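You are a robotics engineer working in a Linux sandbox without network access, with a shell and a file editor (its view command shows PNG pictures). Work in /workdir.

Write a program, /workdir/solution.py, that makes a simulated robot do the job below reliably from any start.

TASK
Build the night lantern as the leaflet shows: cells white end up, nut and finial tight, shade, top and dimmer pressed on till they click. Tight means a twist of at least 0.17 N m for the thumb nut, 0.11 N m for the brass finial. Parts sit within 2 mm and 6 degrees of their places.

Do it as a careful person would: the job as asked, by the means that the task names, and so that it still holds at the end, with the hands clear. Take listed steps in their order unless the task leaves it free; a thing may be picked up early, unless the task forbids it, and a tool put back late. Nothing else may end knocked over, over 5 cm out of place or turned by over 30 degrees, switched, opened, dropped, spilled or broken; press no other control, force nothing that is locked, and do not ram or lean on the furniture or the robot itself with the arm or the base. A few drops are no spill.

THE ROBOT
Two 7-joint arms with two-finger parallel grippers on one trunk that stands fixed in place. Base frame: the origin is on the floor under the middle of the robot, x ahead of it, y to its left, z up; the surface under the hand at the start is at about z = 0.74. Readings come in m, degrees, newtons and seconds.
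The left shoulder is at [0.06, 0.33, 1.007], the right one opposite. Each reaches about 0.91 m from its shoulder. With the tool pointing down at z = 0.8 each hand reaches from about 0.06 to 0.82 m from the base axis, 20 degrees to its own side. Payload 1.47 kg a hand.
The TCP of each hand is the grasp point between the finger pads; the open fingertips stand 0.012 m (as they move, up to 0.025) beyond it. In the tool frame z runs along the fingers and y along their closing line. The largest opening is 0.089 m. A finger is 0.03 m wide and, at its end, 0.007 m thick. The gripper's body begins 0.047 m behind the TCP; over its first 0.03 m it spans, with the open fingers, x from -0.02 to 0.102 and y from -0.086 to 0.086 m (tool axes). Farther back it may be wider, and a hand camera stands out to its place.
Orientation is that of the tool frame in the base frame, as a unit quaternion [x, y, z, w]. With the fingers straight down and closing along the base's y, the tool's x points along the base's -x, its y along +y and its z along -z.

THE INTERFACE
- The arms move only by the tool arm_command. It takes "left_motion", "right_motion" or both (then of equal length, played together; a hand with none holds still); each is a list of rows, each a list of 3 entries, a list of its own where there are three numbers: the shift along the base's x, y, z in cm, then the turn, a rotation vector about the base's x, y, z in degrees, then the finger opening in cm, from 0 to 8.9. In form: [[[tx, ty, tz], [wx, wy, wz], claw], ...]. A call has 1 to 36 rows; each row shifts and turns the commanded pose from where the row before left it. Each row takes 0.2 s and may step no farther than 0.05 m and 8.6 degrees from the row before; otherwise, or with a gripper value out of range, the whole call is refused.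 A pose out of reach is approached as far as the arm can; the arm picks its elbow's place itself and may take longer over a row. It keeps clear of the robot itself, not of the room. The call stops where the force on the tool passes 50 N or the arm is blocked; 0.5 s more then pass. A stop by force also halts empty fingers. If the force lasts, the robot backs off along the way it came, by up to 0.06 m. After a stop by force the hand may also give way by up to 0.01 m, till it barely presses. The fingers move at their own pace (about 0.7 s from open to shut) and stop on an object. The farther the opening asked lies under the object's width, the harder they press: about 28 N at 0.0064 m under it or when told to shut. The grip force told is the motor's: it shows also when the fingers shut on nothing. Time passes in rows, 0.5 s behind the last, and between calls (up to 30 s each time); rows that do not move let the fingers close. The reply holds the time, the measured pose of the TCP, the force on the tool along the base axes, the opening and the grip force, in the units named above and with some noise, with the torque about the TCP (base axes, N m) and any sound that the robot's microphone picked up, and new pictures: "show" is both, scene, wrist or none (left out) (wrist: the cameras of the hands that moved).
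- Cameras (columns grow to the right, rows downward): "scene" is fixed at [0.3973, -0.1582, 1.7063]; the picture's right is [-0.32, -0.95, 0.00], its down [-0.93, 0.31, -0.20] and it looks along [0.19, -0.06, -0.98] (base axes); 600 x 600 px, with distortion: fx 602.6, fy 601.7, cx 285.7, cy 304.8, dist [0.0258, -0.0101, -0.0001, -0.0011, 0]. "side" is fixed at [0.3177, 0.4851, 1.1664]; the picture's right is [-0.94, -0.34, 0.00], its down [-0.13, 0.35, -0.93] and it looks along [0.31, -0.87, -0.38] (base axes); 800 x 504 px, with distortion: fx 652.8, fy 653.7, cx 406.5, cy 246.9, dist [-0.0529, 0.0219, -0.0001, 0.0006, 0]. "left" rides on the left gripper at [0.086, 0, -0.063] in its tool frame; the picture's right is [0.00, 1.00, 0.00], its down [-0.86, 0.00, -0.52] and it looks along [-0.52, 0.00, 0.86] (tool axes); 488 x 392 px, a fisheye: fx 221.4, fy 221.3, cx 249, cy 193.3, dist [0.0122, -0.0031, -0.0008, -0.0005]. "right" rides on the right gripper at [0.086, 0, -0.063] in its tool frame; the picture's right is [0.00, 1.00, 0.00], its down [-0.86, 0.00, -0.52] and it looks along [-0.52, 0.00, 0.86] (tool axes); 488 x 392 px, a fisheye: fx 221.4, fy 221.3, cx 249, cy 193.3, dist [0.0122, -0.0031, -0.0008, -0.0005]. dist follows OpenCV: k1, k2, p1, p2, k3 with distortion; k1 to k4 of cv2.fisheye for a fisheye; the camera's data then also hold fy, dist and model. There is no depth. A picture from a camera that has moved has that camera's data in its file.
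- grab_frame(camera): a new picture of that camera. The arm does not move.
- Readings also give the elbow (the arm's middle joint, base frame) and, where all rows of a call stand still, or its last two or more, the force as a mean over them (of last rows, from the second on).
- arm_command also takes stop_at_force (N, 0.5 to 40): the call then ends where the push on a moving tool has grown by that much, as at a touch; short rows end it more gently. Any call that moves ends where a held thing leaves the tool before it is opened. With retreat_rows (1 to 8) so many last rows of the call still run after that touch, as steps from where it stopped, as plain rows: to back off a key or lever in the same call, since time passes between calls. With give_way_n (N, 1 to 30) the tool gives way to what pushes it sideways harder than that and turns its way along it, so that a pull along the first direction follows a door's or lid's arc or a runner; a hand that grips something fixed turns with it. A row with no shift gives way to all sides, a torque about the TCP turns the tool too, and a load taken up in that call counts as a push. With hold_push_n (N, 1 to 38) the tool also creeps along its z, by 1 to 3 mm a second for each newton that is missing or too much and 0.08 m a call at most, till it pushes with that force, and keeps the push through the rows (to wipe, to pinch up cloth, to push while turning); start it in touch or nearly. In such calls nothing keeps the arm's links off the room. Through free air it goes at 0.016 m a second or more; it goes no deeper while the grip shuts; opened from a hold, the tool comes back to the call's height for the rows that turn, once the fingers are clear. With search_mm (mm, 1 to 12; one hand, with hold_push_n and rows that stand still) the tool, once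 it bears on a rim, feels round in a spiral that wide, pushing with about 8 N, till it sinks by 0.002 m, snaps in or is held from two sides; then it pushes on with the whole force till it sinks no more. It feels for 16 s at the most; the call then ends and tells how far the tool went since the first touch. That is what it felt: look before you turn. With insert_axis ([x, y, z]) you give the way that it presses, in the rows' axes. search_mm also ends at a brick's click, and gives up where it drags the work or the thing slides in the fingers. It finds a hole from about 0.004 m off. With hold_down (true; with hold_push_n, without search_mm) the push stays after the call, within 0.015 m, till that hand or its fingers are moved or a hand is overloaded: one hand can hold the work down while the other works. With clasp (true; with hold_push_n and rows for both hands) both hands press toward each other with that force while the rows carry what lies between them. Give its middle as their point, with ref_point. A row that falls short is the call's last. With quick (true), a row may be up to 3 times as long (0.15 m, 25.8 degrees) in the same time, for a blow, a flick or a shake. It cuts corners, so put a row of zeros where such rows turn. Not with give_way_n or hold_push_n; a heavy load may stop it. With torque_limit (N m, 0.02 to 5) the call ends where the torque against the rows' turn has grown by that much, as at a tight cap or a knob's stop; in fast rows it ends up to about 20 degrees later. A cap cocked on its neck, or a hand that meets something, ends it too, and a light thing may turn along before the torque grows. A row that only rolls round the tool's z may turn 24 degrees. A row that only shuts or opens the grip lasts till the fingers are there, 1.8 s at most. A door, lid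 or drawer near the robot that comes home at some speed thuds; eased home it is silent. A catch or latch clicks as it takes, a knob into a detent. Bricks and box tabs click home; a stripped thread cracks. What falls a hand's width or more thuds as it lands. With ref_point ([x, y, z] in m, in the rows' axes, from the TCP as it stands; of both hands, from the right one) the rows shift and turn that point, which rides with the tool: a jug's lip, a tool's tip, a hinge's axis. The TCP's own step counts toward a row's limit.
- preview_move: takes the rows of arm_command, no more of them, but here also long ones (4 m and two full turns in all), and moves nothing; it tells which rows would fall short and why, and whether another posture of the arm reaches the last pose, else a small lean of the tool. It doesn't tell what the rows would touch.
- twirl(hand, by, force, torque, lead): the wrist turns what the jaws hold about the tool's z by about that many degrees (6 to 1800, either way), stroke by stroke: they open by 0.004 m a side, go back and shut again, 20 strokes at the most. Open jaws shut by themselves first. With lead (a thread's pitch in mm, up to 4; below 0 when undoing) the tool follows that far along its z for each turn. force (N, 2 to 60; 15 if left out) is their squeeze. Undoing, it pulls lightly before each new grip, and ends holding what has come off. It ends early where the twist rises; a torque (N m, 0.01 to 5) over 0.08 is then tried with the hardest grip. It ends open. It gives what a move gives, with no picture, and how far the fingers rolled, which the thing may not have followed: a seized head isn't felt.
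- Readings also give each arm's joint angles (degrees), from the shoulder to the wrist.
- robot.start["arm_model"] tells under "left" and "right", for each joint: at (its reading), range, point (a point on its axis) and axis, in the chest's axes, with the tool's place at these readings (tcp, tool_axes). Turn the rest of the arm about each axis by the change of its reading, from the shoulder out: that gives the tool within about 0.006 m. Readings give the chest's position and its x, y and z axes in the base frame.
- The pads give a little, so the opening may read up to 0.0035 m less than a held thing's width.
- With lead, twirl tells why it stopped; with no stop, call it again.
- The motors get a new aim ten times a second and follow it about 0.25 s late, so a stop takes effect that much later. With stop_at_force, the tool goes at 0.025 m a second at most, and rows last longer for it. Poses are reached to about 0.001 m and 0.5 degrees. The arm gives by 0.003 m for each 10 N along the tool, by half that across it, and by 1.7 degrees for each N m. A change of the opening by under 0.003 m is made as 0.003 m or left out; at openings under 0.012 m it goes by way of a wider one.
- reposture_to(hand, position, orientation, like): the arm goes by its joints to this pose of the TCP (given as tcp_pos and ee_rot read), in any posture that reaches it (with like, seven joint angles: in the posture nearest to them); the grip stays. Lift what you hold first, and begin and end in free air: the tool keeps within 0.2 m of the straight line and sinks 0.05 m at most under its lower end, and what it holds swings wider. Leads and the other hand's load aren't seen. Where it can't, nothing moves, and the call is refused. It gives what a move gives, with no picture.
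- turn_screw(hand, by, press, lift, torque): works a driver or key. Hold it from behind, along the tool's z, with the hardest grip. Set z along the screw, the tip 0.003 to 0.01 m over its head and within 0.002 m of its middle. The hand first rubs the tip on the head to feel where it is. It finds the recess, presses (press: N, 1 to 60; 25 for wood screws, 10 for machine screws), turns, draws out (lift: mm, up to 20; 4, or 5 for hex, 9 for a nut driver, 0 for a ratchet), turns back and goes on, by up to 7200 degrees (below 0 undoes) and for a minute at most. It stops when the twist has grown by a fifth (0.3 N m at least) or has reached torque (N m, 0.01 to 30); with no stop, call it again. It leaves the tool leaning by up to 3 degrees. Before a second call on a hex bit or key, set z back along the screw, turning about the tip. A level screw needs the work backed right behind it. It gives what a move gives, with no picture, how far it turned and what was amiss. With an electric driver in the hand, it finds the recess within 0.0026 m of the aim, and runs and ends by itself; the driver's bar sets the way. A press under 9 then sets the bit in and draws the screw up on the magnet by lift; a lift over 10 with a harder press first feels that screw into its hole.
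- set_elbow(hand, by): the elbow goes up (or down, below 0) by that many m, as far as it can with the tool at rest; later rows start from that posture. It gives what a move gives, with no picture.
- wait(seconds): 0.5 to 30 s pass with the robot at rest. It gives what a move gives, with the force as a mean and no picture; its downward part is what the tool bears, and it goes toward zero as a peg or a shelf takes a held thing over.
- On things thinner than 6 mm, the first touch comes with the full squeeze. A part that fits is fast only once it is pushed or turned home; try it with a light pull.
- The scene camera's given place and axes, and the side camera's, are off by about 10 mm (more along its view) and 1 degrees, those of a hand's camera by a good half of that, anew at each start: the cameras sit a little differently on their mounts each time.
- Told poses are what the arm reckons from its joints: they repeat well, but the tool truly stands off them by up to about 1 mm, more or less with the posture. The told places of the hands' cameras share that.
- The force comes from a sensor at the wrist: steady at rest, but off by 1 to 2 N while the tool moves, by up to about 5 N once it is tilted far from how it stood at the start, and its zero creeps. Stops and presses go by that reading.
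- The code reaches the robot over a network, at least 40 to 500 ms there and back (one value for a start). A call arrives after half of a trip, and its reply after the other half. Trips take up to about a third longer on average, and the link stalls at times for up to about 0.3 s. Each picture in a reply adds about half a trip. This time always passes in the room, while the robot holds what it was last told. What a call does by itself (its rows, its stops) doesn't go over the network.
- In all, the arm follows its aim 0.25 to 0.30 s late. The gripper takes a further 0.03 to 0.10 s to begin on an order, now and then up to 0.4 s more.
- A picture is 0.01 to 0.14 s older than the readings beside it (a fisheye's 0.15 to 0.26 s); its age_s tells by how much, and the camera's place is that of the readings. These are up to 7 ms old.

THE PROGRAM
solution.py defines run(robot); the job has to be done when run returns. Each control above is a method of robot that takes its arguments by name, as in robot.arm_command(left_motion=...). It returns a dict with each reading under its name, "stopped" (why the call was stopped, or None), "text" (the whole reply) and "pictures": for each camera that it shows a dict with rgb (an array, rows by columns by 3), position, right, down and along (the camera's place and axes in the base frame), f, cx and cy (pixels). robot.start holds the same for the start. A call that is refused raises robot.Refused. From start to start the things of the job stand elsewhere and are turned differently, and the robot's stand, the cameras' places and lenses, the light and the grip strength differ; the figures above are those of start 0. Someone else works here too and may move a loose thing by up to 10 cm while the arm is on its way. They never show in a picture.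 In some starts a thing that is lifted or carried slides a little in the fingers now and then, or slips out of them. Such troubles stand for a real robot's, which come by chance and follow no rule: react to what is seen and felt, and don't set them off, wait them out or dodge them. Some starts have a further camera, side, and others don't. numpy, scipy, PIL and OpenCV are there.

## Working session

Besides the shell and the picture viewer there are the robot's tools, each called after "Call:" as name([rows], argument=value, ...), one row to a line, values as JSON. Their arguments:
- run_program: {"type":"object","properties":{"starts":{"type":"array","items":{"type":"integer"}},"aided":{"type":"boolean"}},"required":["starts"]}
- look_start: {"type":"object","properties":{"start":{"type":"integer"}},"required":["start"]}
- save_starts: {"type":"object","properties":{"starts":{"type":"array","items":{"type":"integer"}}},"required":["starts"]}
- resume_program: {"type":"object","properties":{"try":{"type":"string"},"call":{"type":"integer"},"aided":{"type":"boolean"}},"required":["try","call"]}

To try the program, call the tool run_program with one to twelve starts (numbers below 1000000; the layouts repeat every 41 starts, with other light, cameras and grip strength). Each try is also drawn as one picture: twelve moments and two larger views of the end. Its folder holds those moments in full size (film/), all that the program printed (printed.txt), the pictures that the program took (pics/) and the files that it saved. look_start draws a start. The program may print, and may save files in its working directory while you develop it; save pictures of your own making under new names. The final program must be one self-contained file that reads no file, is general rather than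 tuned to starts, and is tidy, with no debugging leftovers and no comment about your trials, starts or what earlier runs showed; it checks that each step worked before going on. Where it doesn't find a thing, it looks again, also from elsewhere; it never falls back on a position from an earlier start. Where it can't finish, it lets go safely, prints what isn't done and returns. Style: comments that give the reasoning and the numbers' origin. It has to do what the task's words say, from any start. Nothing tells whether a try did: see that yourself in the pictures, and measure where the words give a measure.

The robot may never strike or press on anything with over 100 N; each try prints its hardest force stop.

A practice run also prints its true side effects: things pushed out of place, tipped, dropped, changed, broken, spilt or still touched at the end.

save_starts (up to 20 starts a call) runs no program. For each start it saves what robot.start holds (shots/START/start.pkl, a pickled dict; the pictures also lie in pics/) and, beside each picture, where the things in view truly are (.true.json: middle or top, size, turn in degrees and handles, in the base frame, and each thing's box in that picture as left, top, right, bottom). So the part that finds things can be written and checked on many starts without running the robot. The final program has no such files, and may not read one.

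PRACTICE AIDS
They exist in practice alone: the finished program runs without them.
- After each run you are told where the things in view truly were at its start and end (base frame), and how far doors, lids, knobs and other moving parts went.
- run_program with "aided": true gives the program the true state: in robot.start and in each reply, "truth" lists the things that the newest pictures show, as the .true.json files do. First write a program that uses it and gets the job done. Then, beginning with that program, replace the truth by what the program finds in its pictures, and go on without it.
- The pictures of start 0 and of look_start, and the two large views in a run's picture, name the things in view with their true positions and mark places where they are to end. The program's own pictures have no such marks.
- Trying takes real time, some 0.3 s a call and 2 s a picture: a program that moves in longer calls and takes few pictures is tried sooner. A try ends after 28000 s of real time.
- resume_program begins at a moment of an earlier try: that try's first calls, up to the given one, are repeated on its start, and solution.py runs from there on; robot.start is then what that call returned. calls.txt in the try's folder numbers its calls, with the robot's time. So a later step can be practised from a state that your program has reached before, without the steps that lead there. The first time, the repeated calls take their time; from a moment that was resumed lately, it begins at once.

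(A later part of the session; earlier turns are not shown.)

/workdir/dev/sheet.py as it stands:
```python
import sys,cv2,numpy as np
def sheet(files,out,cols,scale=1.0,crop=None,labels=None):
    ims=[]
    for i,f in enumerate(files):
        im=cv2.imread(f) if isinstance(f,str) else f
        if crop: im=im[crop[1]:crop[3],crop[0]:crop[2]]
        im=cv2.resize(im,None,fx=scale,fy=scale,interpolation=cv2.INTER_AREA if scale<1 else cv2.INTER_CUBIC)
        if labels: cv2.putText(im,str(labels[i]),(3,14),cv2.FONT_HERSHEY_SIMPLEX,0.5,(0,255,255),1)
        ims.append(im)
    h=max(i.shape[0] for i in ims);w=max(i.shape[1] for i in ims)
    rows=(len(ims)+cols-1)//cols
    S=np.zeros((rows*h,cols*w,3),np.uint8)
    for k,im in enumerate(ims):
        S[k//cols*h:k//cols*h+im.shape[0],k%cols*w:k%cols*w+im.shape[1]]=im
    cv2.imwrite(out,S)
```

```bash
cd /workdir; ls runs; ls view | head -50; ls runs/027* | head -40; cat dev/y2.py; cat dev/replay.py; cat dev/fake.py
```

```text
003_start0
004_start10
004_start19
004_start26
005_start16
006_start16
007_start19
008_start19
009_start19
010_start11
010_start16
010_start18
011_start18
012_start18
013_start18
014_start17
014_start2
014_start6
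014_start8
015_start13
015_start14
015_start20
015_start24
015_start25
015_start27
015_start28
016_start11
016_start16
017_start11
017_start17
017_start2
017_start6
018_start11
019_start16
019_start18
020_start22
020_start5
021_start1
021_start15
021_start17
021_start21
021_start25
021_start5
021_start6
021_start8
022_start21
023_start21
024_start15
024_start44
024_start45
024_start48
024_start50
024_start51
024_start53
024_start64
024_start67
024_start68
024_start70
024_start8
025_start50
026_start21
027_start50
027_start51
027_start64
027_start68
a.png
b.png
s1.png
s2.png
runs/027_start50:
calls.txt
film
film.png
log.pkl
notes.txt
pics
printed.txt
solution.py
tags.pkl

runs/027_start51:
calls.txt
film
film.png
log.pkl
notes.txt
pics
printed.txt
solution.py
tags.pkl

runs/027_start64:
calls.txt
film
film.png
log.pkl
notes.txt
pics
printed.txt
solution.py
tags.pkl

runs/027_start68:
calls.txt
film
film.png
log.pkl
notes.txt
pics
import numpy as np
from scipy.spatial.transform import Rotation as Rot
PLAN=[(2,6),(6,10),(10,14),(14,14)]
def run(robot):
    r=robot.start
    yaw=lambda r: np.degrees(np.arctan2(*Rot.from_quat(r['right_ee_rot']).as_matrix()[[1,0],0]))
    y0=yaw(r); base={}
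    def show(t,r):
        T={x['name'].split()[-1]:x for x in (r.get('truth') or []) if x['name'].split()[-1] in('finial','top','shade','plate','foot','nut')} if isinstance(r.get('truth'),list) else {x['name'].split()[-1]:x for x in (r.get('truth') or {}).get('things',[]) if x['name'].split()[-1] in('finial','top','shade','plate','foot','nut')}
        for k,x in T.items(): base.setdefault(k,x['yaw'])
        print(t,round((y0-yaw(r)+90)%360-90,1),r['right_moment'],r['right_contact_force'],round(r['right_gripper_width']*1e3,1),round(r['right_tcp_pos'][2]*1e3,1),{k:round((base[k]-x['yaw']+90)%360-90) for k,x in sorted(T.items())},(r.get('stopped') or '')[:30],r.get('heard') or '',flush=True)
    still=[[0,0,0],[0,0,0],0]
    r=robot.arm_command(right_motion=[still],show='wrist'); show('start',r)
    for push,n in PLAN:
        r=robot.arm_command(right_motion=[still]*3,hold_push_n=push); show(f'push {push}',r)
        for i in range(n):
            r=robot.arm_command(right_motion=[[[0,0,0],[0,0,-3],0],still],hold_push_n=push,**({'show':'wrist'} if i%2 else {})); show(i,r)
"""replay a logged try through a given solution file, up to call n; gives its namespace and builder"""
import sys,pickle,os; sys.path.insert(0,'/workdir/dev')
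from common import *
class Stop(BaseException): pass
class Replay:
    class Refused(Exception): pass
    def __init__(self,run,n):
        self.start,self.rec=pickle.load(open(f'/workdir/runs/{run}/log.pkl','rb')); self.n=n; self.i=0; self.truth=self.start.get('truth'); self.log=[]
    def __getattr__(self,name):
        def call(**kw):
            if self.i>=self.n: raise Stop()
            n,k,r=self.rec[self.i]; self.i+=1
            if n!=name: print('DIVERGED at',self.i,n,name); raise Stop()
            if isinstance(r,str): raise self.Refused(r)
            if r.get('truth'): self.truth=r['truth']
            return r
        return call
def replay(run,n,sol,hook=None):
    G={}; exec(compile(open(sol).read(),sol,'exec'),G); G['note']=lambda *a: None; G['print']=print
    rb=Replay(run,n); b=G['Builder'](rb)
    if hook: hook(G,b)
    try: b.build()
    except Stop: pass
    return G,b
def room_picture(room):
    h=room.heights(0); im=cv2.applyColorMap(np.uint8(np.clip(h/0.28,0,1)**0.5*255),cv2.COLORMAP_VIRIDIS)
    im[:,int((room.wall-room.Y[0])/room.CELL)]=(0,0,255)
    return im[::-1,::-1].copy()
"""kinematic stand-in for the robot: tests planning and logic only"""
import sys; sys.path.insert(0,'/workdir/dev')
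import lib
from lib import *
import time,copy
def base_clutter():
    try: return pickle.load(open('/tmp/clutter.pkl','rb'))
    except Exception:
        s,st,views,mount=load_views('/workdir/runs/016_start16',8); T=things_of(truth(s))
        for slack in(0.02,0.008,0,0): calibrate(views,T,slack)
        room=Room(); room.chart(views); room.explain(T); r=(room.clutter,room.front,room.wall,origin(s)); pickle.dump(r,open('/tmp/clutter.pkl','wb')); return r
def origin(s):
    T={t['name']:t['centre'] for t in truth(s)}
    return np.array(T['anchor winch'][:2]) if 'anchor winch' in T else np.array(T['foremast'][:2])-[0.1,0]
class Fake:
    class Refused(Exception): pass
    def __init__(self,s):
        self.start=start(s); self.s=s; self.state={k:v for k,v in self.start.items() if k!='pictures'}; self.t=0; self.log=[]; self.turned=0; self.last={'time_s':0}
    def reply(self,stopped=None,text=''):
        self.log.append(0); self.last={'time_s':self.t}; return dict(self.state,stopped=stopped,text=text,heard=text,right_moment=[0,0,max(0,self.turned-2150)*0.012*(self.b.arm.load is not None) if hasattr(self,"b") else 0],pictures=self.start['pictures'])
    def set(self,h,q,p,R):
        self.state.update({h+'_tcp_pos':p,h+'_ee_rot':Rotation.from_matrix(R).as_quat(),h+'_joint angles':q})
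    def reposture_to(self,hand,position,orientation,like):
        self.t+=1.5+np.abs(np.array(like)-self.state[hand+'_joint angles']).max()/70
        self.set(hand,np.array(like),np.array(position),Rotation.from_quat(orientation).as_matrix()); return self.reply()
    def arm_command(self,right_motion,show=None,stop_at_force=None,hold_push_n=None,torque_limit=None,search_mm=None):
        arm=self.b.arm; p,R,q=arm.position.copy(),arm.axes,arm.joints; stopped=None; text=''
        assert 1<=len(right_motion)<=36
        for sh,w,c in right_motion:
            assert np.linalg.norm(sh)<=5 and (np.linalg.norm(w)<=8.6 or np.linalg.norm(w)<=24 and not any(sh)) and 0<=c<=8.9001
            p=p+np.array(sh)/100; R=turn(np.radians(w))@R; self.t+=max(0.2,np.linalg.norm(sh)/2.5 if stop_at_force else 0)
            if arm.load is not None:
                f=FITS[arm.load.name]; under=p+R@arm.load.position; on=arm.load.name!='foot' and np.linalg.norm((under-self.b.scout.foot.position)[:2])<0.05
                floor=TABLE_Z+(f.seat+{'press':0.0014,'screw':0.006}.get(f.finish,0) if on else 0)
                if stop_at_force and sh[2]<0 and under[2]<floor: p[2]+=floor-under[2]; stopped='touch'
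                if sh[2]>0 and f.finish=='screw' and on: p[2]-=sh[2]/100; self.turned=165; self.state['right_contact_force']=[0,0,-4]
                else: self.state['right_contact_force']=[0,0,0]
                if torque_limit:
                    if abs(sum(np.linalg.norm(x[1]) for x in right_motion)-165)<1: self.turned=0
                    self.turned+=np.linalg.norm(w)
                    if self.turned>2160+(70 if torque_limit>0.12 else 0): stopped='torque'
                elif hold_push_n==2: self.turned+=np.linalg.norm(w)
                if hold_push_n and hold_push_n>=18: text='snap'
            q=arm.model.follow(q,p,R,2)[-1]
            if not arm.model.within(q,3) and not 28<q[3]<166 or np.linalg.norm(arm.model.forward(q)[2]-p)>0.002: print('   SHORT',q,p)
            if stopped: break
        self.t+=0.8; self.set('right',q,p,R)
        if c>0: self.state['right_gripper_width']=c/100
        elif arm.load is None:
            tip=p+R[:,2]*0.022; near=[t for t in self.b.room.things if np.linalg.norm((t.position-tip)[:2])<0.03 and (t not in self.b.scout.lantern or len(self.b.scout.lantern)==1)]
            self.state['right_gripper_width']=FITS[near[0].name if near else self.b.to_do[0]].width
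        return self.reply(stopped,text)
def fake_survey(self,names,spread=1.0):
    if self.lantern: print('   resurvey'); self.tour(spread); return
    s=self.arm.robot.s; clutter,front,wall,o=base_clutter(); d=origin(s)-o
    self.room.clutter=cv2.warpAffine(clutter,np.float32([[1,0,round(d[1]/0.002)],[0,1,round(d[0]/0.002)]]),clutter.shape[::-1],flags=cv2.INTER_NEAREST,borderMode=cv2.BORDER_REPLICATE)
    self.room.maps={}; self.room.front,self.room.wall=front+d[0],true_wall(s)+0.003
    T=things_of(truth(s)); self.room.things=T; self.lantern=[t for t in T if t.name=='foot']; self.tour(spread); self.measure_foot()
def fake_measure(self,views=(),fit_camera=False):
    for side in sorted((210,330,90),key=self.arm.wrist_turn): self.overhead(self.foot.position+UP*0.047,side)
Scout.survey=fake_survey; Scout.measure_foot=fake_measure
lib.coat_share=lambda *a: 0; lib.snap=lambda *a,**k: 0.3; lib.refine=lambda *a,**k: 0.3; lib.shift_along=lambda *a: (0,0.3)
_bare=Scout.is_bare; Scout.is_bare=lambda self,spot,radius,side: bool(self.overhead(spot+UP*0.04,side))
Arm.view_in=lambda self,reply: View(reply['pictures'][self.hand],self.mount,(self.position,self.axes,self.opening)) if 'arm_model' in reply and 'stopped' not in reply or not self.robot.log else 1
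_over=Scout.overhead
def over(self,point,side):
    v=_over(self,point,side); eye=self.arm.position+self.arm.axes@CAMERA; off=np.linalg.norm((eye-point)[:2])
    if off>0.02: events.append(f'oblique {off*1e3:.0f}')
    return v
Scout.overhead=over
def note(*a):
    if a[0]=='grip' and (a[3] or a[1]=='foot'): events.append(f'{a[1]} lean {a[3]}')
    if a[0]=='stroke': strokes.append(round(a[1]))
lib.note=note
def trial(s):
    global events,strokes
    events=[];strokes=[]; rb=Fake(s); t0=time.process_time(); b=rb.b=Builder(rb)
    try: b.build(); b.withdraw()
    except Trouble as e: print('   END',e)
    print(s,'left',b.to_do,'calls',len(rb.log),'t',round(rb.t),'cpu',round(time.process_time()-t0,1),'strokes',len(strokes),events,flush=True)
if __name__=='__main__':
    for s in sys.argv[1:]: trial(int(s))
```

View /workdir/start0/pics/000_side.png

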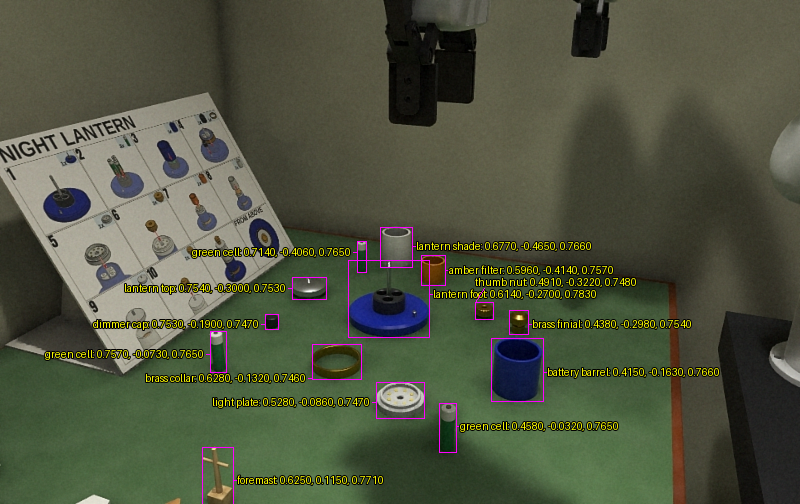

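View /workdir/start0/pics/000_scene.png

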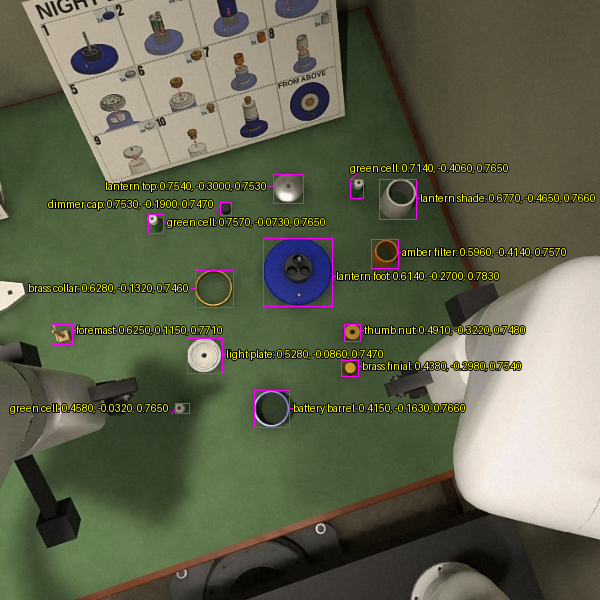

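```bash
cd /workdir; for r in 027_start50 027_start51 027_start64 027_start68; do echo == $r; grep -E "stroke|pull|peck" runs/$r/notes.txt | cut -c1-130; cat runs/$r/printed.txt | head -3; done
```

```text
== 027_start50
39 92 peck 0 0 [-0.44 -0.46 -3.9 ] [-3.  -1.5  4. ]
43 99 pull 0.5 82.9 [-0.4 -0.4 -8.3]
49 112 stroke 314.67 314.67 81.6 [0.0, 0.0, 0.01] None
56 126 stroke 315.16 629.83 80.83 [0.04, 0.01, 0.02] None
63 140 stroke 314.92 944.75 79.76 [-0.01, -0.01, 0.01] None
70 155 stroke 315.05 1259.8 78.98 [-0.01, 0.01, 0.0] None
77 168 stroke 315.05 1574.85 78.0 [0.02, 0.04, 0.01] None
84 182 stroke 315.04 1889.88 77.03 [-0.06, -0.02, -0.02] None
91 194 stroke 92.09 1981.97 77.25 [-0.06, -0.04, -0.13] stopped in row 5 (right hand): the torqu
[0.16, 0.18, 0.19, 0.24, 0.23, 0.31, 0.28, 0.38, 0.28, 0.27, 0.34, 0.33]
== 027_start51
39 91 peck 0 0 [ 0.37  0.41 -4.1 ] [-0.2  0.   3.9]
44 99 pull -0.1 82.1 [-0.2 -1.1 -7.5]
50 111 stroke 291.98 291.98 81.3 [0.1, -0.07, 0.02] None
56 124 stroke 315.21 607.19 80.19 [0.03, 0.07, 0.02] None
63 138 stroke 315.21 922.4 79.41 [0.09, -0.08, 0.01] None
70 152 stroke 314.96 1237.36 78.63 [0.02, 0.0, 0.02] None
77 165 stroke 314.99 1552.35 77.96 [-0.02, 0.05, 0.02] None
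84 179 stroke 315.21 1867.56 76.89 [-0.12, -0.04, 0.03] None
91 191 stroke 120.99 1988.54 76.6 [0.06, -0.04, 0.02] stopped in row 7 (right hand): the torqu
[0.02, 0.04, 0.08, 0.1, 0.12, 0.16, 0.15, 0.19, 0.2, 0.22, 0.24, 0.26, 0.38, 0.3, 0.33, 0.37, 0.29]
== 027_start64
37 86 peck 0 0 [-0.58 -0.94 -4.  ] [-4.1 -2.4  4.9]
40 92 pull -0.0 82.2 [ 1.2 -0.4 -5.2]
46 104 stroke 314.86 314.86 80.91 [-0.13, 0.01, 0.03] None
53 119 stroke 314.94 629.79 80.13 [-0.01, 0.0, 0.02] None
60 132 stroke 314.98 944.78 79.25 [0.02, -0.09, 0.02] None
67 146 stroke 314.97 1259.75 78.38 [0.0, 0.07, 0.02] None
74 159 stroke 315.2 1574.95 77.61 [0.0, 0.09, 0.02] None
81 173 stroke 314.86 1889.81 76.62 [0.09, 0.08, 0.02] None
88 185 stroke 79.58 1969.39 76.7 [0.04, 0.01, -0.14] stopped in row 5 (right hand): the torqu
[0.18, 0.1, 0.23, 0.23, 0.2, 0.37, 0.25, 0.3, 0.26, 0.31, 0.33]
== 027_start68
40 88 peck 0 0 [-0.21  0.08 -4.6 ] [-1.8  0.3  3.8]
44 94 pull 0.1 82.4 [ 1.2 -2.5 -4.1]
50 104 stroke 292.57 292.57 81.8 [-0.1, 0.03, 0.03] None
57 117 stroke 315.32 607.89 81.19 [0.0, 0.02, 0.02] None
64 130 stroke 315.24 923.13 80.21 [0.0, -0.04, 0.02] None
71 144 stroke 314.76 1237.89 79.33 [0.14, -0.17, 0.01] None
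78 158 stroke 314.99 1552.88 78.66 [0.03, -0.12, 0.02] None
85 171 stroke 315.21 1868.1 77.78 [-0.01, -0.11, 0.01] None
92 182 stroke 101.95 1970.04 77.31 [0.0, -0.11, -0.1] stopped in row 6 (right hand): the torqu
[0.19, 0.21, 0.24, 0.25, 0.26, 0.28, 0.27, 0.39, 0.36, 0.32]
```

```bash
cd /workdir; for r in runs/024_start*; do [ -f $r/notes.txt ] || continue; echo == $r; awk '/MOUNT nut/{f=1} /MOUNT filter/{f=0} f' $r/notes.txt | grep -E "stroke|pull" | awk '{ if ($3=="stroke") printf "%s(%s) ", $4,$5; else printf "pull %s ", $5 }'; echo;  awk '/MOUNT nut/{f=1} /MOUNT filter/{f=0} f' $r/notes.txt | grep twist | awk '{printf "%s ", $4}'; echo; grep -E "grip (shade|top)" $r/notes.txt | head -3; done; cat dev/lib.py dev/common.py
```

```text
== runs/024_start15
pull 82.7 315.03(315.03) 314.81(629.85) 315.16(945.01) 302.19(1247.2) 292.93(1540.13) 314.97(1855.1) 140.86(1995.96) 
0.2 0.25 0.27 
355 904 grip shade -165 0 48.4
377 953 grip top -165 0 49.9
== runs/024_start44


== runs/024_start45
pull 82.3 292.59(292.59) 315.07(607.66) 315.1(922.76) 314.72(1237.48) 314.88(1552.36) 315.1(1867.46) 135.68(2003.14) 
0.07 0.06 0.08 0.07 0.07 0.1 0.08 0.12 0.09 0.09 0.16 0.11 0.1 0.11 0.04 0.12 0.11 0.14 0.14 0.13 0.15 0.15 0.16 0.17 0.13 0.17 0.19 0.2 0.22 0.21 0.18 0.2 0.24 
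365 835 grip shade 120 0 48.8
394 894 grip top 120 0 50.1
== runs/024_start48
pull 82.3 315.5(315.5) 315.05(630.55) 315.03(945.58) 315.05(1260.63) 315.28(1575.91) 315.15(1891.05) 110.0(2001.05) 
0.07 0.06 0.09 0.1 0.07 0.08 0.09 0.09 0.1 0.15 0.1 0.16 0.12 0.12 0.12 0.13 0.17 0.15 0.16 0.16 0.16 0.15 0.19 0.18 0.21 0.23 0.23 0.23 0.27 
284 556 grip shade 30 15 48.8
299 582 grip shade 30 0 48.8
323 632 grip top 90 0 50.0
== runs/024_start50
pull 82.4 314.67(314.67) 314.81(629.48) 315.16(944.65) 314.92(1259.57) 315.03(1574.6) 314.93(1889.52) 114.24(2003.76) 
0.09 0.14 0.13 0.15 0.22 0.23 0.29 
290 638 grip shade -165 0 48.8
313 719 grip top 75 15 50.0
330 760 grip top 165 0 50.0
== runs/024_start51
pull 82.6 314.92(314.92) 315.28(630.2) 314.81(945.01) 315.39(1260.4) 315.28(1575.68) 314.56(1890.24) 112.19(2002.44) 
0.07 0.06 0.09 0.08 0.09 0.09 0.11 0.09 0.1 0.11 0.12 0.1 0.17 0.13 0.17 0.12 0.2 0.16 0.13 0.16 0.15 0.16 0.18 0.17 0.21 0.27 
314 681 grip shade 90 0 48.7
337 732 grip top -30 0 49.9
== runs/024_start53
pull 82.7 315.09(315.09) 314.71(629.8) 315.05(944.85) 314.74(1259.59) 314.94(1574.53) 315.2(1889.73) 110.23(1999.95) 
0.08 0.07 0.08 0.1 0.09 0.07 0.1 0.13 0.13 0.1 0.13 0.13 0.13 0.13 0.17 0.18 0.14 0.22 0.18 0.17 0.21 0.2 0.26 
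303 768 grip shade 45 0 48.8
325 819 grip top 0 0 49.9
== runs/024_start64
pull 82.0 314.86(314.86) 315.19(630.05) 314.64(944.69) 314.74(1259.43) 314.75(1574.18) 315.32(1889.5) 124.53(2014.03) 
0.05 0.08 0.07 0.07 0.07 0.08 0.1 0.1 0.1 0.09 0.12 0.1 0.19 0.12 0.12 0.11 0.12 0.14 0.15 0.15 0.16 0.15 0.11 0.22 0.2 0.23 0.17 0.22 0.2 0.22 0.22 0.27 
288 586 grip shade 90 0 48.3
310 666 grip top 180 0 49.2
== runs/024_start67
pull 82.5 292.76(292.76) 315.1(607.86) 314.76(922.62) 315.09(1237.71) 314.87(1552.59) 315.1(1867.69) 139.57(2007.26) 
0.08 0.08 0.09 0.12 0.09 0.13 0.09 0.09 0.12 0.11 0.13 0.12 0.15 0.15 0.12 0.13 0.18 0.14 0.17 0.17 0.19 0.17 0.2 0.24 0.26 
305 555 grip shade 30 0 48.4
365 655 grip shade 15 0 48.8
390 720 grip top 165 0 50.0
== runs/024_start68
pull 82.3 292.8(292.8) 315.33(608.13) 314.84(922.97) 314.87(1237.84) 314.53(1552.37) 314.86(1867.24) 146.56(2013.8) 
0.13 0.13 0.14 0.17 0.19 0.22 0.27 
304 543 grip shade 105 0 48.5
326 579 grip top 105 0 50.0
== runs/024_start70
pull 82.4 292.41(292.41) 314.72(607.13) 315.18(922.31) 315.33(1237.64) 314.99(1552.63) 315.32(1867.95) 109.35(1977.29) 
0.03 0.05 0.05 0.05 0.06 0.05 0.07 0.06 0.11 0.07 0.07 0.06 0.08 0.08 0.1 0.12 0.1 0.08 0.11 0.12 
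== runs/024_start8
pull 82.5 314.81(314.81) 315.39(630.2) 315.16(945.36) 315.16(1260.52) 315.28(1575.8) 315.04(1890.84) 109.74(2000.59) 
0.11 0.06 0.11 0.08 0.08 0.08 0.12 0.1 0.16 0.13 0.13 0.15 0.15 0.14 0.16 0.15 0.15 0.22 0.16 0.16 0.18 0.21 0.22 0.25 
import sys,glob; sys.path.insert(0,'/workdir/dev')
from common import *
for _f in sorted(glob.glob('/workdir/src/*.py'),key=lambda f:f.split('/')[-1].replace('c2','cz')):
    exec(compile(open(_f).read(),_f,'exec'))
np.set_printoptions(precision=2,suppress=True,linewidth=200)
NAME={'lantern foot':'foot','green cell':'cell','battery barrel':'barrel','brass collar':'collar','light plate':'plate','amber filter':'filter','thumb nut':'nut','lantern shade':'shade','lantern top':'top','brass finial':'finial','dimmer cap':'dimmer'}
def things_of(T): return [Thing(NAME[t['name']],[*t['centre'][:2],0.74],about_z(t['yaw'])) for t in T if t['name'] in NAME]
def true_wall(s): return [t for t in truth(s) if t['name'] in('anchor winch','foremast')][0]['centre'][1]-0.665
def hand_of(r,h): return (np.array(r[h+'_tcp_pos']),Rotation.from_quat(r[h+'_ee_rot']).as_matrix(),r[h+'_gripper_width'])
def room_picture(room):
    h=room.heights(0); im=cv2.applyColorMap(np.uint8(np.clip(h/0.28,0,1)**0.5*255),cv2.COLORMAP_VIRIDIS)
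    im[:,int((room.wall-room.Y[0])/room.CELL)]=(0,0,255)
    return im[::-1,::-1].copy()
class FakeRobot:
    class Refused(Exception): pass
    def __init__(self,s): self.start=start(s)
SURVEYS=sorted(glob.glob('/workdir/runs/01[456]_start*'))
def load_views(run,limit=None,mount=None):
    st,log=pickle.load(open(run+'/log.pkl','rb')); mount=np.zeros(6) if mount is None else mount
    views=[View(r['pictures']['right'],mount,hand_of(r,'right')) for n,kw,r in log if not isinstance(r,str) and r.get('pictures') and 'right' in r['pictures']]
    return int(run.split('start')[-1]),st,views[:limit],mount
def note(*a): pass
import numpy as np, cv2, pickle, json, glob, sys
sys.path.insert(0,'/workdir/dev')
from sheet import sheet
from scipy.spatial.transform import Rotation as Rot
def truth(s):
    T={}
    for f in glob.glob(f'/workdir/shots/{s}/pics/*.true.json'):
        for t in json.load(open(f))['things']: T[(t['name'],tuple(t['centre']))]=t
    return list(T.values())
def start(s): return pickle.load(open(f'/workdir/shots/{s}/start.pkl','rb'))
def project(p,X,pos=None,R=None):
    R=np.array([p['right'],p['down'],p['along']]).T if R is None else R
    pos=p['position'] if pos is None else pos
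    c=(np.asarray(X)-pos)@R; d=p['dist']
    if p['model']=='fisheye':
        r=np.hypot(c[...,0],c[...,1])+1e-12; t=np.arctan2(r,c[...,2]); t2=t*t
        s=t*(1+t2*(d[0]+t2*(d[1]+t2*(d[2]+t2*d[3]))))/r
        x,y=c[...,0]*s,c[...,1]*s
    else:
        a,b=c[...,0]/c[...,2],c[...,1]/c[...,2]; r2=a*a+b*b; k=1+r2*(d[0]+r2*(d[1]+r2*d[4]))
        x=a*k+2*d[2]*a*b+d[3]*(r2+2*a*a); y=b*k+d[2]*(r2+2*b*b)+2*d[3]*a*b
    return np.stack([p['f']*x+p['cx'],p['fy']*y+p['cy']],-1)
def ortho(p,z=0.74,x0=0.2,x1=1.1,y0=-0.7,y1=0.35,res=0.002):
    xs=np.arange(x1,x0,-res); ys=np.arange(y1,y0,-res)
    X=np.stack(np.broadcast_arrays(xs[:,None],ys[None,:],z),-1)
    uv=project(p,X).astype(np.float32)
    return cv2.remap(p['rgb'],uv[...,0],uv[...,1],cv2.INTER_LINEAR),xs,ys
```

```bash
cd /workdir; for r in 022_start21 023_start21 025_start50 026_start21; do echo == $r; cat runs/$r/printed.txt | cut -c1-200 | head -52; done
```

```text
== 022_start21
start 0.0 [0.1, 0.07, 0.01] [-0.6, -0.9, -0.2] 0.0231 850.0 stopped in row 5 (right hand): the torque grew by the amount asked; the commanded pose is now the measured one None
push -0.2 [0.05, 0.2, 0.08] [-7.6, -1.6, 13.7] 0.0231 849.9 None None
0 2.3 [0.08, 0.21, 0.25] [-7.4, -1.7, 13.8] 0.0231 849.7 None None
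1 5.1 [0.08, 0.3, 0.26] [-7.0, -1.5, 13.9] 0.0235 849.6 None None
2 8.2 [0.05, 0.19, 0.23] [-7.8, -1.5, 13.5] 0.0235 849.4 None None
3 11.4 [0.05, 0.24, 0.22] [-7.0, -2.0, 13.4] 0.0241 848.5 None None
4 14.4 [0.06, 0.25, 0.1] [-6.5, -1.7, 12.7] 0.0245 847.8 None None
5 17.6 [0.06, 0.21, 0.1] [-7.3, -1.6, 13.4] 0.0245 847.7 None None
6 20.3 [0.08, 0.26, 0.1] [-7.0, -1.5, 13.7] 0.0241 847.7 None None
7 23.6 [0.04, 0.27, 0.1] [-6.8, -1.3, 14.1] 0.0241 847.7 None None
8 26.6 [0.09, 0.41, 0.11] [-5.9, -1.5, 13.9] 0.0241 847.6 None None
9 29.3 [-0.01, 0.27, 0.13] [-6.8, -1.1, 13.7] 0.0241 847.6 None None
10 32.4 [0.04, 0.3, 0.15] [-6.6, -1.2, 13.9] 0.0241 847.6 None None
11 35.3 [0.04, 0.27, 0.17] [-7.1, -1.1, 13.8] 0.0241 847.6 None None
12 38.4 [0.04, 0.24, 0.14] [-7.2, -1.2, 13.9] 0.0241 847.6 None None
13 41.3 [0.06, 0.24, 0.16] [-6.8, -1.2, 14.0] 0.0241 847.6 None None
14 44.3 [0.05, 0.24, 0.15] [-6.6, -0.9, 14.4] 0.0241 847.5 None None
15 47.2 [0.02, 0.25, 0.18] [-6.3, -0.9, 14.0] 0.0241 847.7 None None
16 50.3 [-0.02, 0.28, 0.2] [-6.1, -0.8, 13.6] 0.0241 847.7 None None
17 53.3 [0.09, 0.29, 0.2] [-3.5, -1.6, 12.9] 0.0241 847.7 None None
18 56.2 [0.03, 0.28, 0.26] [-3.4, -1.6, 12.7] 0.0241 847.7 None None
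19 59.3 [0.08, 0.38, 0.23] [-3.9, -1.6, 14.2] 0.0241 847.7 None None
20 62.2 [0.09, 0.33, 0.3] [-4.5, -1.4, 14.7] 0.0241 847.7 None None
21 65.2 [0.12, 0.31, 0.23] [-3.9, -1.5, 13.2] 0.0245 847.6 None None
22 68.3 [0.04, 0.18, 0.25] [-4.3, -1.7, 12.9] 0.0245 847.6 None None
23 71.3 [-0.04, 0.15, 0.3] [-3.9, -1.3, 12.8] 0.0245 847.6 None None
24 74.0 [0.11, 0.31, 0.29] [-4.4, -1.5, 14.6] 0.0245 847.6 None None
25 77.1 [0.05, 0.35, 0.32] [-3.7, -1.1, 14.5] 0.0245 847.6 None None
26 79.9 [0.04, 0.28, 0.3] [-4.2, -0.9, 13.8] 0.0245 847.6 None None
27 83.1 [0.11, 0.37, 0.3] [-3.8, -1.5, 14.0] 0.0245 847.5 None None
28 86.1 [0.06, 0.29, 0.25] [-4.2, -1.1, 14.5] 0.0245 847.5 None None
29 89.5 [-0.03, 0.16, 0.18] [-4.9, -0.8, 14.7] 0.0245 847.5 None None
30 92.5 [-0.04, 0.13, 0.2] [-1.9, -0.7, 13.6] 0.0245 847.5 None None
31 95.2 [0.04, 0.14, 0.24] [-1.0, -1.0, 13.3] 0.0248 847.1 None None
wait 95.4 [0.06, 0.13, 0.19] [-1.1, -0.9, 13.4] 0.0248 847.1 None None
wait 95.4 [0.07, 0.14, 0.16] [-1.0, -0.9, 13.3] 0.0248 847.1 None None
wait 95.4 [0.05, 0.16, 0.17] [-0.9, -0.9, 13.2] 0.0248 847.1 None None
== 023_start21
start 0.0 [0.1, 0.07, 0.01] [-0.6, -0.9, -0.2] 0.0231 850.0 stopped in row 5 (right hand): the torque grew by the amount asked; the commanded pose is now the measured one None
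push -0.2 [0.07, 0.05, 0.03] [0.2, -0.9, 1.4] 0.0231 850.0 None None
0 2.3 [0.15, -0.06, 0.21] [-1.3, -1.3, 2.9] 0.0231 850.0 None None
1 5.4 [0.1, 0.01, 0.23] [-1.0, -0.6, 2.8] 0.0231 849.9 None None
2 8.2 [0.14, 0.1, 0.27] [0.1, -0.9, 1.7] 0.0231 849.9 None None
3 11.2 [0.06, -0.02, 0.31] [-0.8, -1.2, 2.8] 0.0235 849.9 None None
4 14.2 [0.05, 0.06, 0.35] [-0.9, -0.9, 2.8] 0.0235 849.9 None None
wait 14.7 [0.03, -0.01, 0.17] [-0.5, -0.6, 2.7] 0.0235 849.9 None None
wait 14.7 [0.07, 0.04, 0.12] [0.7, -0.4, 2.4] 0.0235 849.9 None None
== 025_start50
start 0.0 [0.01, -0.1, 0.0] [-1.0, -0.4, -0.1] 24.8 918.7 {'finial': 0, 'foot': 0, 'nut': 0, 'plate': 0, 'shade': 0, 'top': 0}  
push 2 -0.0 [0.0, -0.04, 0.01] [-2.5, -0.4, 4.0] 24.8 918.7 {'finial': 0, 'foot': 0, 'nut': 0, 'plate': 0, 'shade': 0, 'top': 0}  
0 2.7 [0.09, -0.05, 0.06] [-1.6, -0.8, 2.1] 24.8 918.7 {'finial': 3, 'foot': 0, 'nut': 0, 'plate': 0, 'shade': 1, 'top': 2}  
1 5.8 [0.05, -0.06, 0.05] [-1.6, -0.4, 2.4] 24.8 918.7 {'finial': 6, 'foot': 0, 'nut': 0, 'plate': 0, 'shade': 2, 'top': 5}  
2 8.7 [0.04, -0.02, 0.06] [-1.3, -0.2, 2.4] 24.8 918.7 {'finial': 9, 'foot': 0, 'nut': 0, 'plate': 0, 'shade': 3, 'top': 8}  
3 11.8 [0.05, 0.01, 0.06] [-0.9, -0.5, 2.1] 24.8 918.7 {'finial': 12, 'foot': 0, 'nut': 0, 'plate': 0, 'shade': 4, 'top': 11}  
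4 14.9 [0.03, -0.04, 0.05] [-1.4, -0.6, 2.4] 24.8 918.7 {'finial': 15, 'foot': 0, 'nut': 0, 'plate': 0, 'shade': 4, 'top': 13}  
5 17.6 [0.05, -0.04, 0.06] [-0.4, -0.1, 0.2] 24.8 918.7 {'finial': 18, 'foot': 0, 'nut': 0, 'plate': 0, 'shade': 4, 'top': 15}  
push 6 17.6 [0.02, 0.06, 0.04] [-3.0, -0.3, 6.1] 24.8 918.6 {'finial': 18, 'foot': 0, 'nut': 0, 'plate': 0, 'shade': 4, 'top': 15}  
0 20.7 [-0.04, -0.04, 0.06] [-3.3, 0.3, 5.7] 24.8 918.6 {'finial': 21, 'foot': 0, 'nut': 0, 'plate': 0, 'shade': 5, 'top': 17}  
1 23.7 [-0.08, -0.03, 0.06] [-3.4, -1.4, 5.8] 24.8 918.6 {'finial': 23, 'foot': 0, 'nut': 0, 'plate': 0, 'shade': 5, 'top': 19}  
2 27.0 [0.03, -0.04, 0.0] [-2.8, -0.8, 5.7] 24.8 918.6 {'finial': 27, 'foot': 0, 'nut': 0, 'plate': 0, 'shade': 5, 'top': 22}  
3 29.7 [0.05, -0.03, 0.06] [-3.8, -1.6, 6.0] 24.8 918.6 {'finial': 29, 'foot': 0, 'nut': 0, 'plate': 0, 'shade': 5, 'top': 24}  
4 32.7 [0.03, -0.04, 0.07] [-4.1, -1.8, 5.8] 24.8 918.5 {'finial': 32, 'foot': 0, 'nut': 0, 'plate': 0, 'shade': 5, 'top': 27}  
5 35.8 [0.01, -0.03, 0.06] [-3.8, -1.8, 5.8] 24.8 918.5 {'finial': 35, 'foot': 0, 'nut': 0, 'plate': 0, 'shade': 6, 'top': 29}  
6 38.8 [0.02, -0.06, 0.06] [-4.0, -1.6, 5.7] 24.8 918.5 {'finial': 38, 'foot': 0, 'nut': 0, 'plate': 0, 'shade': 6, 'top': 31}  
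7 41.7 [0.01, -0.04, 0.07] [-3.6, -1.6, 6.0] 24.8 918.4 {'finial': 40, 'foot': 0, 'nut': 0, 'plate': 0, 'shade': 6, 'top': 33}  
8 44.8 [0.01, -0.02, 0.06] [-3.6, -1.6, 5.7] 24.8 918.4 {'finial': 43, 'foot': 0, 'nut': 0, 'plate': 0, 'shade': 6, 'top': 36}  
9 47.9 [-0.01, 0.03, 0.06] [-3.3, -1.3, 5.3] 24.8 918.4 {'finial': 46, 'foot': 0, 'nut': 0, 'plate': 0, 'shade': 6, 'top': 38}  
push 10 47.9 [-0.02, 0.11, 0.05] [-6.2, -1.3, 11.2] 24.8 918.4 {'finial': 46, 'foot': 0, 'nut': 0, 'plate': 0, 'shade': 6, 'top': 38}  
0 50.8 [-0.01, 0.05, 0.07] [-5.8, -1.4, 9.8] 24.8 918.4 {'finial': 49, 'foot': 0, 'nut': 1, 'plate': 0, 'shade': 6, 'top': 40}  
1 53.7 [0.0, -0.04, 0.05] [-5.2, -0.6, 9.7] 24.8 918.3 {'finial': 51, 'foot': 0, 'nut': 1, 'plate': 0, 'shade': 6, 'top': 42}  
2 56.5 [0.0, 0.06, 0.06] [-5.1, -0.3, 9.2] 24.8 918.2 {'finial': 54, 'foot': 0, 'nut': 1, 'plate': 0, 'shade': 7, 'top': 44}  
3 59.7 [-0.02, 0.06, 0.07] [-5.7, -1.3, 9.7] 24.8 918.2 {'finial': 57, 'foot': 0, 'nut': 1, 'plate': 0, 'shade': 7, 'top': 47}  
4 62.8 [0.0, 0.04, 0.07] [-5.2, -0.3, 9.3] 24.8 918.2 {'finial': 60, 'foot': 0, 'nut': 1, 'plate': 0, 'shade': 7, 'top': 49}  
5 65.7 [-0.05, -0.05, 0.08] [-5.4, -0.1, 9.4] 24.5 918.1 {'finial': 62, 'foot': 0, 'nut': 1, 'plate': 0, 'shade': 7, 'top': 51}  
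6 68.6 [-0.01, -0.01, 0.06] [-5.2, 0.2, 9.0] 24.5 918.1 {'finial': 65, 'foot': 0, 'nut': 1, 'plate': 0, 'shade': 7, 'top': 53}  
7 71.6 [0.09, 0.02, 0.07] [-5.1, -0.3, 8.8] 24.8 918.0 {'finial': 67, 'foot': 0, 'nut': 1, 'plate': 0, 'shade': 7, 'top': 55}  
8 74.8 [-0.03, 0.04, 0.07] [-5.1, -0.4, 10.1] 24.8 917.9 {'finial': 70, 'foot': 0, 'nut': 1, 'plate': 0, 'shade': 7, 'top': 58}  
9 77.8 [-0.02, 0.08, 0.06] [-4.8, 0.0, 9.1] 24.8 917.8 {'finial': 72, 'foot': 0, 'nut': 1, 'plate': 0, 'shade': 8, 'top': 60}  
10 80.7 [-0.03, 0.07, 0.06] [-5.7, 0.2, 11.3] 24.8 917.8 {'finial': 75, 'foot': 0, 'nut': 1, 'plate': 0, 'shade': 8, 'top': 63}  
11 83.7 [-0.01, 0.07, 0.05] [-4.2, 0.1, 9.7] 24.8 917.7 {'finial': 77, 'foot': 0, 'nut': 1, 'plate': 0, 'shade': 8, 'top': 66}  
12 86.8 [-0.04, 0.03, 0.06] [-4.7, 0.3, 9.9] 24.8 917.7 {'finial': 80, 'foot': 0, 'nut': 1, 'plate': 0, 'shade': 8, 'top': 68}  
13 89.7 [0.01, 0.03, 0.07] [-4.6, 0.4, 9.2] 24.8 917.6 {'finial': 82, 'foot': 0, 'nut': 1, 'plate': 0, 'shade': 8, 'top': 71}  
push 14 89.7 [0.01, 0.13, 0.05] [-7.4, 0.4, 14.9] 24.8 917.5 {'finial': 82, 'foot': 1, 'nut': 1, 'plate': 1, 'shade': 8, 'top': 71}  pop
0 92.9 [0.04, 0.16, 0.07] [-5.8, 0.3, 13.7] 24.8 917.5 {'finial': 85, 'foot': 1, 'nut': 1, 'plate': 1, 'shade': 9, 'top': 73}  
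1 95.7 [0.0, 0.08, 0.05] [-6.3, 0.3, 13.6] 24.8 917.4 {'finial': 88, 'foot': 1, 'nut': 1, 'plate': 1, 'shade': 10, 'top': 76}  
2 98.9 [0.0, 0.07, 0.05] [-6.2, 0.0, 13.5] 24.8 917.4 {'finial': 90, 'foot': 1, 'nut': 1, 'plate': 1, 'shade': 11, 'top': 79}  
3 101.8 [0.04, 0.0, 0.07] [-6.3, -0.2, 13.5] 24.8 917.2 {'finial': 93, 'foot': 1, 'nut': 1, 'plate': 1, 'shade': 11, 'top': 81}  
4 104.6 [0.04, 0.04, 0.07] [-5.5, 1.0, 13.2] 24.8 917.1 {'finial': 95, 'foot': 1, 'nut': 1, 'plate': 1, 'shade': 11, 'top': 83}  
5 107.5 [0.07, 0.03, 0.06] [-6.3, 1.3, 14.9] 24.8 917.0 {'finial': 98, 'foot': 1, 'nut': 1, 'plate': 1, 'shade': 13, 'top': 86}  
6 110.7 [0.05, -0.07, 0.05] [-6.5, 1.9, 13.7] 24.8 916.9 {'finial': 100, 'foot': 1, 'nut': 1, 'plate': 1, 'shade': 14, 'top': 89}  
7 113.7 [0.1, -0.01, 0.07] [-4.0, -0.1, 12.2] 24.8 916.7 {'finial': 102, 'foot': 1, 'nut': 1, 'plate': 1, 'shade': 14, 'top': 90}  
8 116.8 [0.08, -0.12, 0.05] [-4.5, 1.5, 12.5] 24.8 916.4 {'finial': 104, 'foot': 1, 'nut': 1, 'plate': 1, 'shade': 14, 'top': 92}  
9 119.7 [0.06, -0.03, 0.07] [-4.6, 1.4, 13.7] 24.8 916.1 {'finial': 106, 'foot': 1, 'nut': 1, 'plate': 1, 'shade': 15, 'top': 94}  
10 122.7 [0.03, -0.01, 0.06] [-6.2, 1.8, 14.1] 24.8 915.8 {'finial': 107, 'foot': 1, 'nut': 1, 'plate': 1, 'shade': 15, 'top': 96}  
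11 125.7 [-0.03, -0.01, 0.06] [-4.5, 2.0, 14.2] 24.8 915.4 {'finial': 109, 'foot': 1, 'nut': 1, 'plate': 1, 'shade': 15, 'top': 97}  
12 128.6 [0.0, -0.05, 0.06] [-3.6, 2.1, 12.4] 24.8 915.1 {'finial': 110, 'foot': 1, 'nut': 1, 'plate': 1, 'shade': 15, 'top': 98}  
13 131.5 [0.02, -0.03, 0.07] [-3.9, 1.5, 13.4] 24.5 914.8 {'finial': 111, 'foot': 1, 'nut': 1, 'plate': 1, 'shade': 16, 'top': 100}  
== 026_start21
start -0.2 [0.11, 0.08, 0.03] [-0.5, -0.8, -0.1] 23.1 850.0 {'finial': 0, 'foot': 0, 'nut': 0, 'plate': 0, 'shade': 0, 'top': 0}  
push 2 -0.2 [0.09, 0.1, 0.02] [-1.5, -1.0, 3.3] 23.1 850.0 {'finial': 0, 'foot': 0, 'nut': 0, 'plate': 0, 'shade': 0, 'top': 0}  
0 2.5 [0.11, 0.06, 0.21] [-0.4, -0.8, 1.9] 23.1 850.0 {'finial': 0, 'foot': 0, 'nut': 3, 'plate': 0, 'shade': 0, 'top': 0}  
1 5.4 [0.11, 0.12, 0.24] [0.4, -0.5, 2.1] 23.1 850.0 {'finial': 0, 'foot': 0, 'nut': 6, 'plate': 0, 'shade': 0, 'top': 0}  
2 8.4 [0.09, 0.03, 0.3] [0.4, -0.8, 2.6] 23.1 849.9 {'finial': 0, 'foot': 0, 'nut': 8, 'plate': 0, 'shade': 0, 'top': 0}  
3 11.2 [0.15, 0.09, 0.24] [1.3, -1.3, 0.1] 23.5 849.9 {'finial': 0, 'foot': 0, 'nut': 11, 'plate': 0, 'shade': 0, 'top': 0}  
4 14.2 [0.08, 0.03, 0.36] [-0.8, -1.4, 3.6] 23.5 849.9 {'finial': 0, 'foot': 1, 'nut': 13, 'plate': 1, 'shade': 0, 'top': 0}  
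5 17.1 [0.07, -0.08, 0.28] [0.1, -0.1, 2.3] 24.1 849.7 {'finial': 0, 'foot': 1, 'nut': 14, 'plate': 1, 'shade': 0, 'top': 0}  
6 20.1 [0.13, 0.08, 0.31] [0.4, -0.8, 2.5] 24.1 849.7 {'finial': 0, 'foot': 1, 'nut': 14, 'plate': 1, 'shade': 0, 'top': 0}  
7 23.2 [0.11, 0.15, 0.28] [-0.6, -0.8, 2.9] 24.5 849.6 {'finial': 0, 'foot': 1, 'nut': 14, 'plate': 1, 'shade': 0, 'top': 0}  
8 26.5 [0.03, -0.03, 0.22] [0.2, -0.4, 0.7] 24.8 849.5 {'finial': 0, 'foot': 1, 'nut': 15, 'plate': 1, 'shade': 0, 'top': 0}  
9 29.3 [0.1, 0.14, 0.24] [0.7, -0.7, 2.3] 24.8 849.4 {'finial': 0, 'foot': 1, 'nut': 15, 'plate': 1, 'shade': 0, 'top': 0}  
10 32.6 [0.1, 0.0, 0.19] [0.4, -0.7, 2.1] 24.8 849.3 {'finial': 0, 'foot': 1, 'nut': 15, 'plate': 1, 'shade': 0, 'top': 0}  
11 35.6 [0.11, 0.03, 0.15] [0.9, -0.9, 0.2] 24.8 849.3 {'finial': 0, 'foot': 1, 'nut': 15, 'plate': 1, 'shade': 0, 'top': 0}  
12 38.5 [0.06, 0.03, 0.14] [-1.2, -0.9, 4.1] 24.8 849.2 {'finial': 0, 'foot': 1, 'nut': 15, 'plate': 1, 'shade': 0, 'top': 0}  
13 41.8 [0.12, -0.04, 0.07] [0.4, -1.0, 2.3] 24.8 849.1 {'finial': 0, 'foot': 1, 'nut': 15, 'plate': 1, 'shade': 0, 'top': 0}  
14 44.9 [0.06, 0.04, 0.08] [2.0, -0.4, 1.0] 24.8 849.0 {'finial': 0, 'foot': 1, 'nut': 15, 'plate': 1, 'shade': 0, 'top': 0}  
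15 47.6 [0.07, 0.09, 0.05] [0.2, -0.6, 2.4] 24.5 848.9 {'finial': 0, 'foot': 1, 'nut': 15, 'plate': 1, 'shade': 0, 'top': 0}  
16 50.6 [0.08, 0.08, -0.01] [0.6, -0.7, 0.4] 24.1 848.8 {'finial': 0, 'foot': 1, 'nut': 15, 'plate': 1, 'shade': 0, 'top': 0}  
17 53.8 [0.08, 0.05, -0.06] [0.7, -0.5, 2.4] 23.5 848.8 {'finial': 0, 'foot': 1, 'nut': 15, 'plate': 1, 'shade': 0, 'top': 0}  
18 56.8 [0.05, 0.01, 0.08] [-0.4, -0.8, 2.8] 23.1 848.7 {'finial': 0, 'foot': 1, 'nut': 15, 'plate': 1, 'shade': 0, 'top': 0}  
19 59.5 [0.04, 0.01, 0.29] [1.0, -0.8, 0.8] 23.1 848.6 {'finial': 0, 'foot': 1, 'nut': 15, 'plate': 1, 'shade': 0, 'top': 0}  
20 62.2 [0.02, 0.06, 0.33] [1.1, 1.3, 1.8] 23.5 848.6 {'finial': 0, 'foot': 2, 'nut': 17, 'plate': 2, 'shade': 0, 'top': 0}  
21 65.2 [0.22, 0.16, 0.32] [0.8, -0.1, 2.9] 24.1 848.5 {'finial': 0, 'foot': 2, 'nut': 17, 'plate': 2, 'shade': 0, 'top': 0}  
22 68.5 [0.11, 0.09, 0.26] [1.0, 0.0, 1.3] 24.1 848.4 {'finial': 0, 'foot': 2, 'nut': 17, 'plate': 2, 'shade': 0, 'top': 0}  
23 71.2 [0.09, 0.11, 0.25] [0.2, -0.3, 2.2] 24.5 848.4 {'finial': 0, 'foot': 2, 'nut': 18, 'plate': 2, 'shade': 0, 'top': 0}  
24 74.2 [0.14, 0.11, 0.23] [1.0, -0.7, 0.6] 24.5 848.3 {'finial': 0, 'foot': 2, 'nut': 18, 'plate': 2, 'shade': 0, 'top': 0}  
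25 77.3 [0.08, 0.08, 0.25] [0.5, -0.6, 2.2] 24.8 848.2 {'finial': 0, 'foot': 2, 'nut': 18, 'plate': 2, 'shade': 0, 'top': 0}  
26 80.7 [0.11, 0.07, 0.21] [0.3, -0.4, 2.3] 24.8 848.1 {'finial': 0, 'foot': 2, 'nut': 18, 'plate': 2, 'shade': 0, 'top': 0}  
27 83.5 [0.04, 0.03, 0.19] [0.5, -0.4, 2.7] 24.8 848.0 {'finial': 0, 'foot': 2, 'nut': 19, 'plate': 2, 'shade': 0, 'top': 0}  
28 86.6 [0.09, 0.07, 0.17] [-0.1, -1.0, 2.5] 24.8 848.0 {'finial': 0, 'foot': 2, 'nut': 19, 'plate': 2, 'shade': 0, 'top': 0}  
29 89.5 [0.13, 0.07, 0.11] [-0.2, -1.1, 2.4] 24.8 848.0 {'finial': 0, 'foot': 2, 'nut': 19, 'plate': 2, 'shade': 0, 'top': 0}  
```

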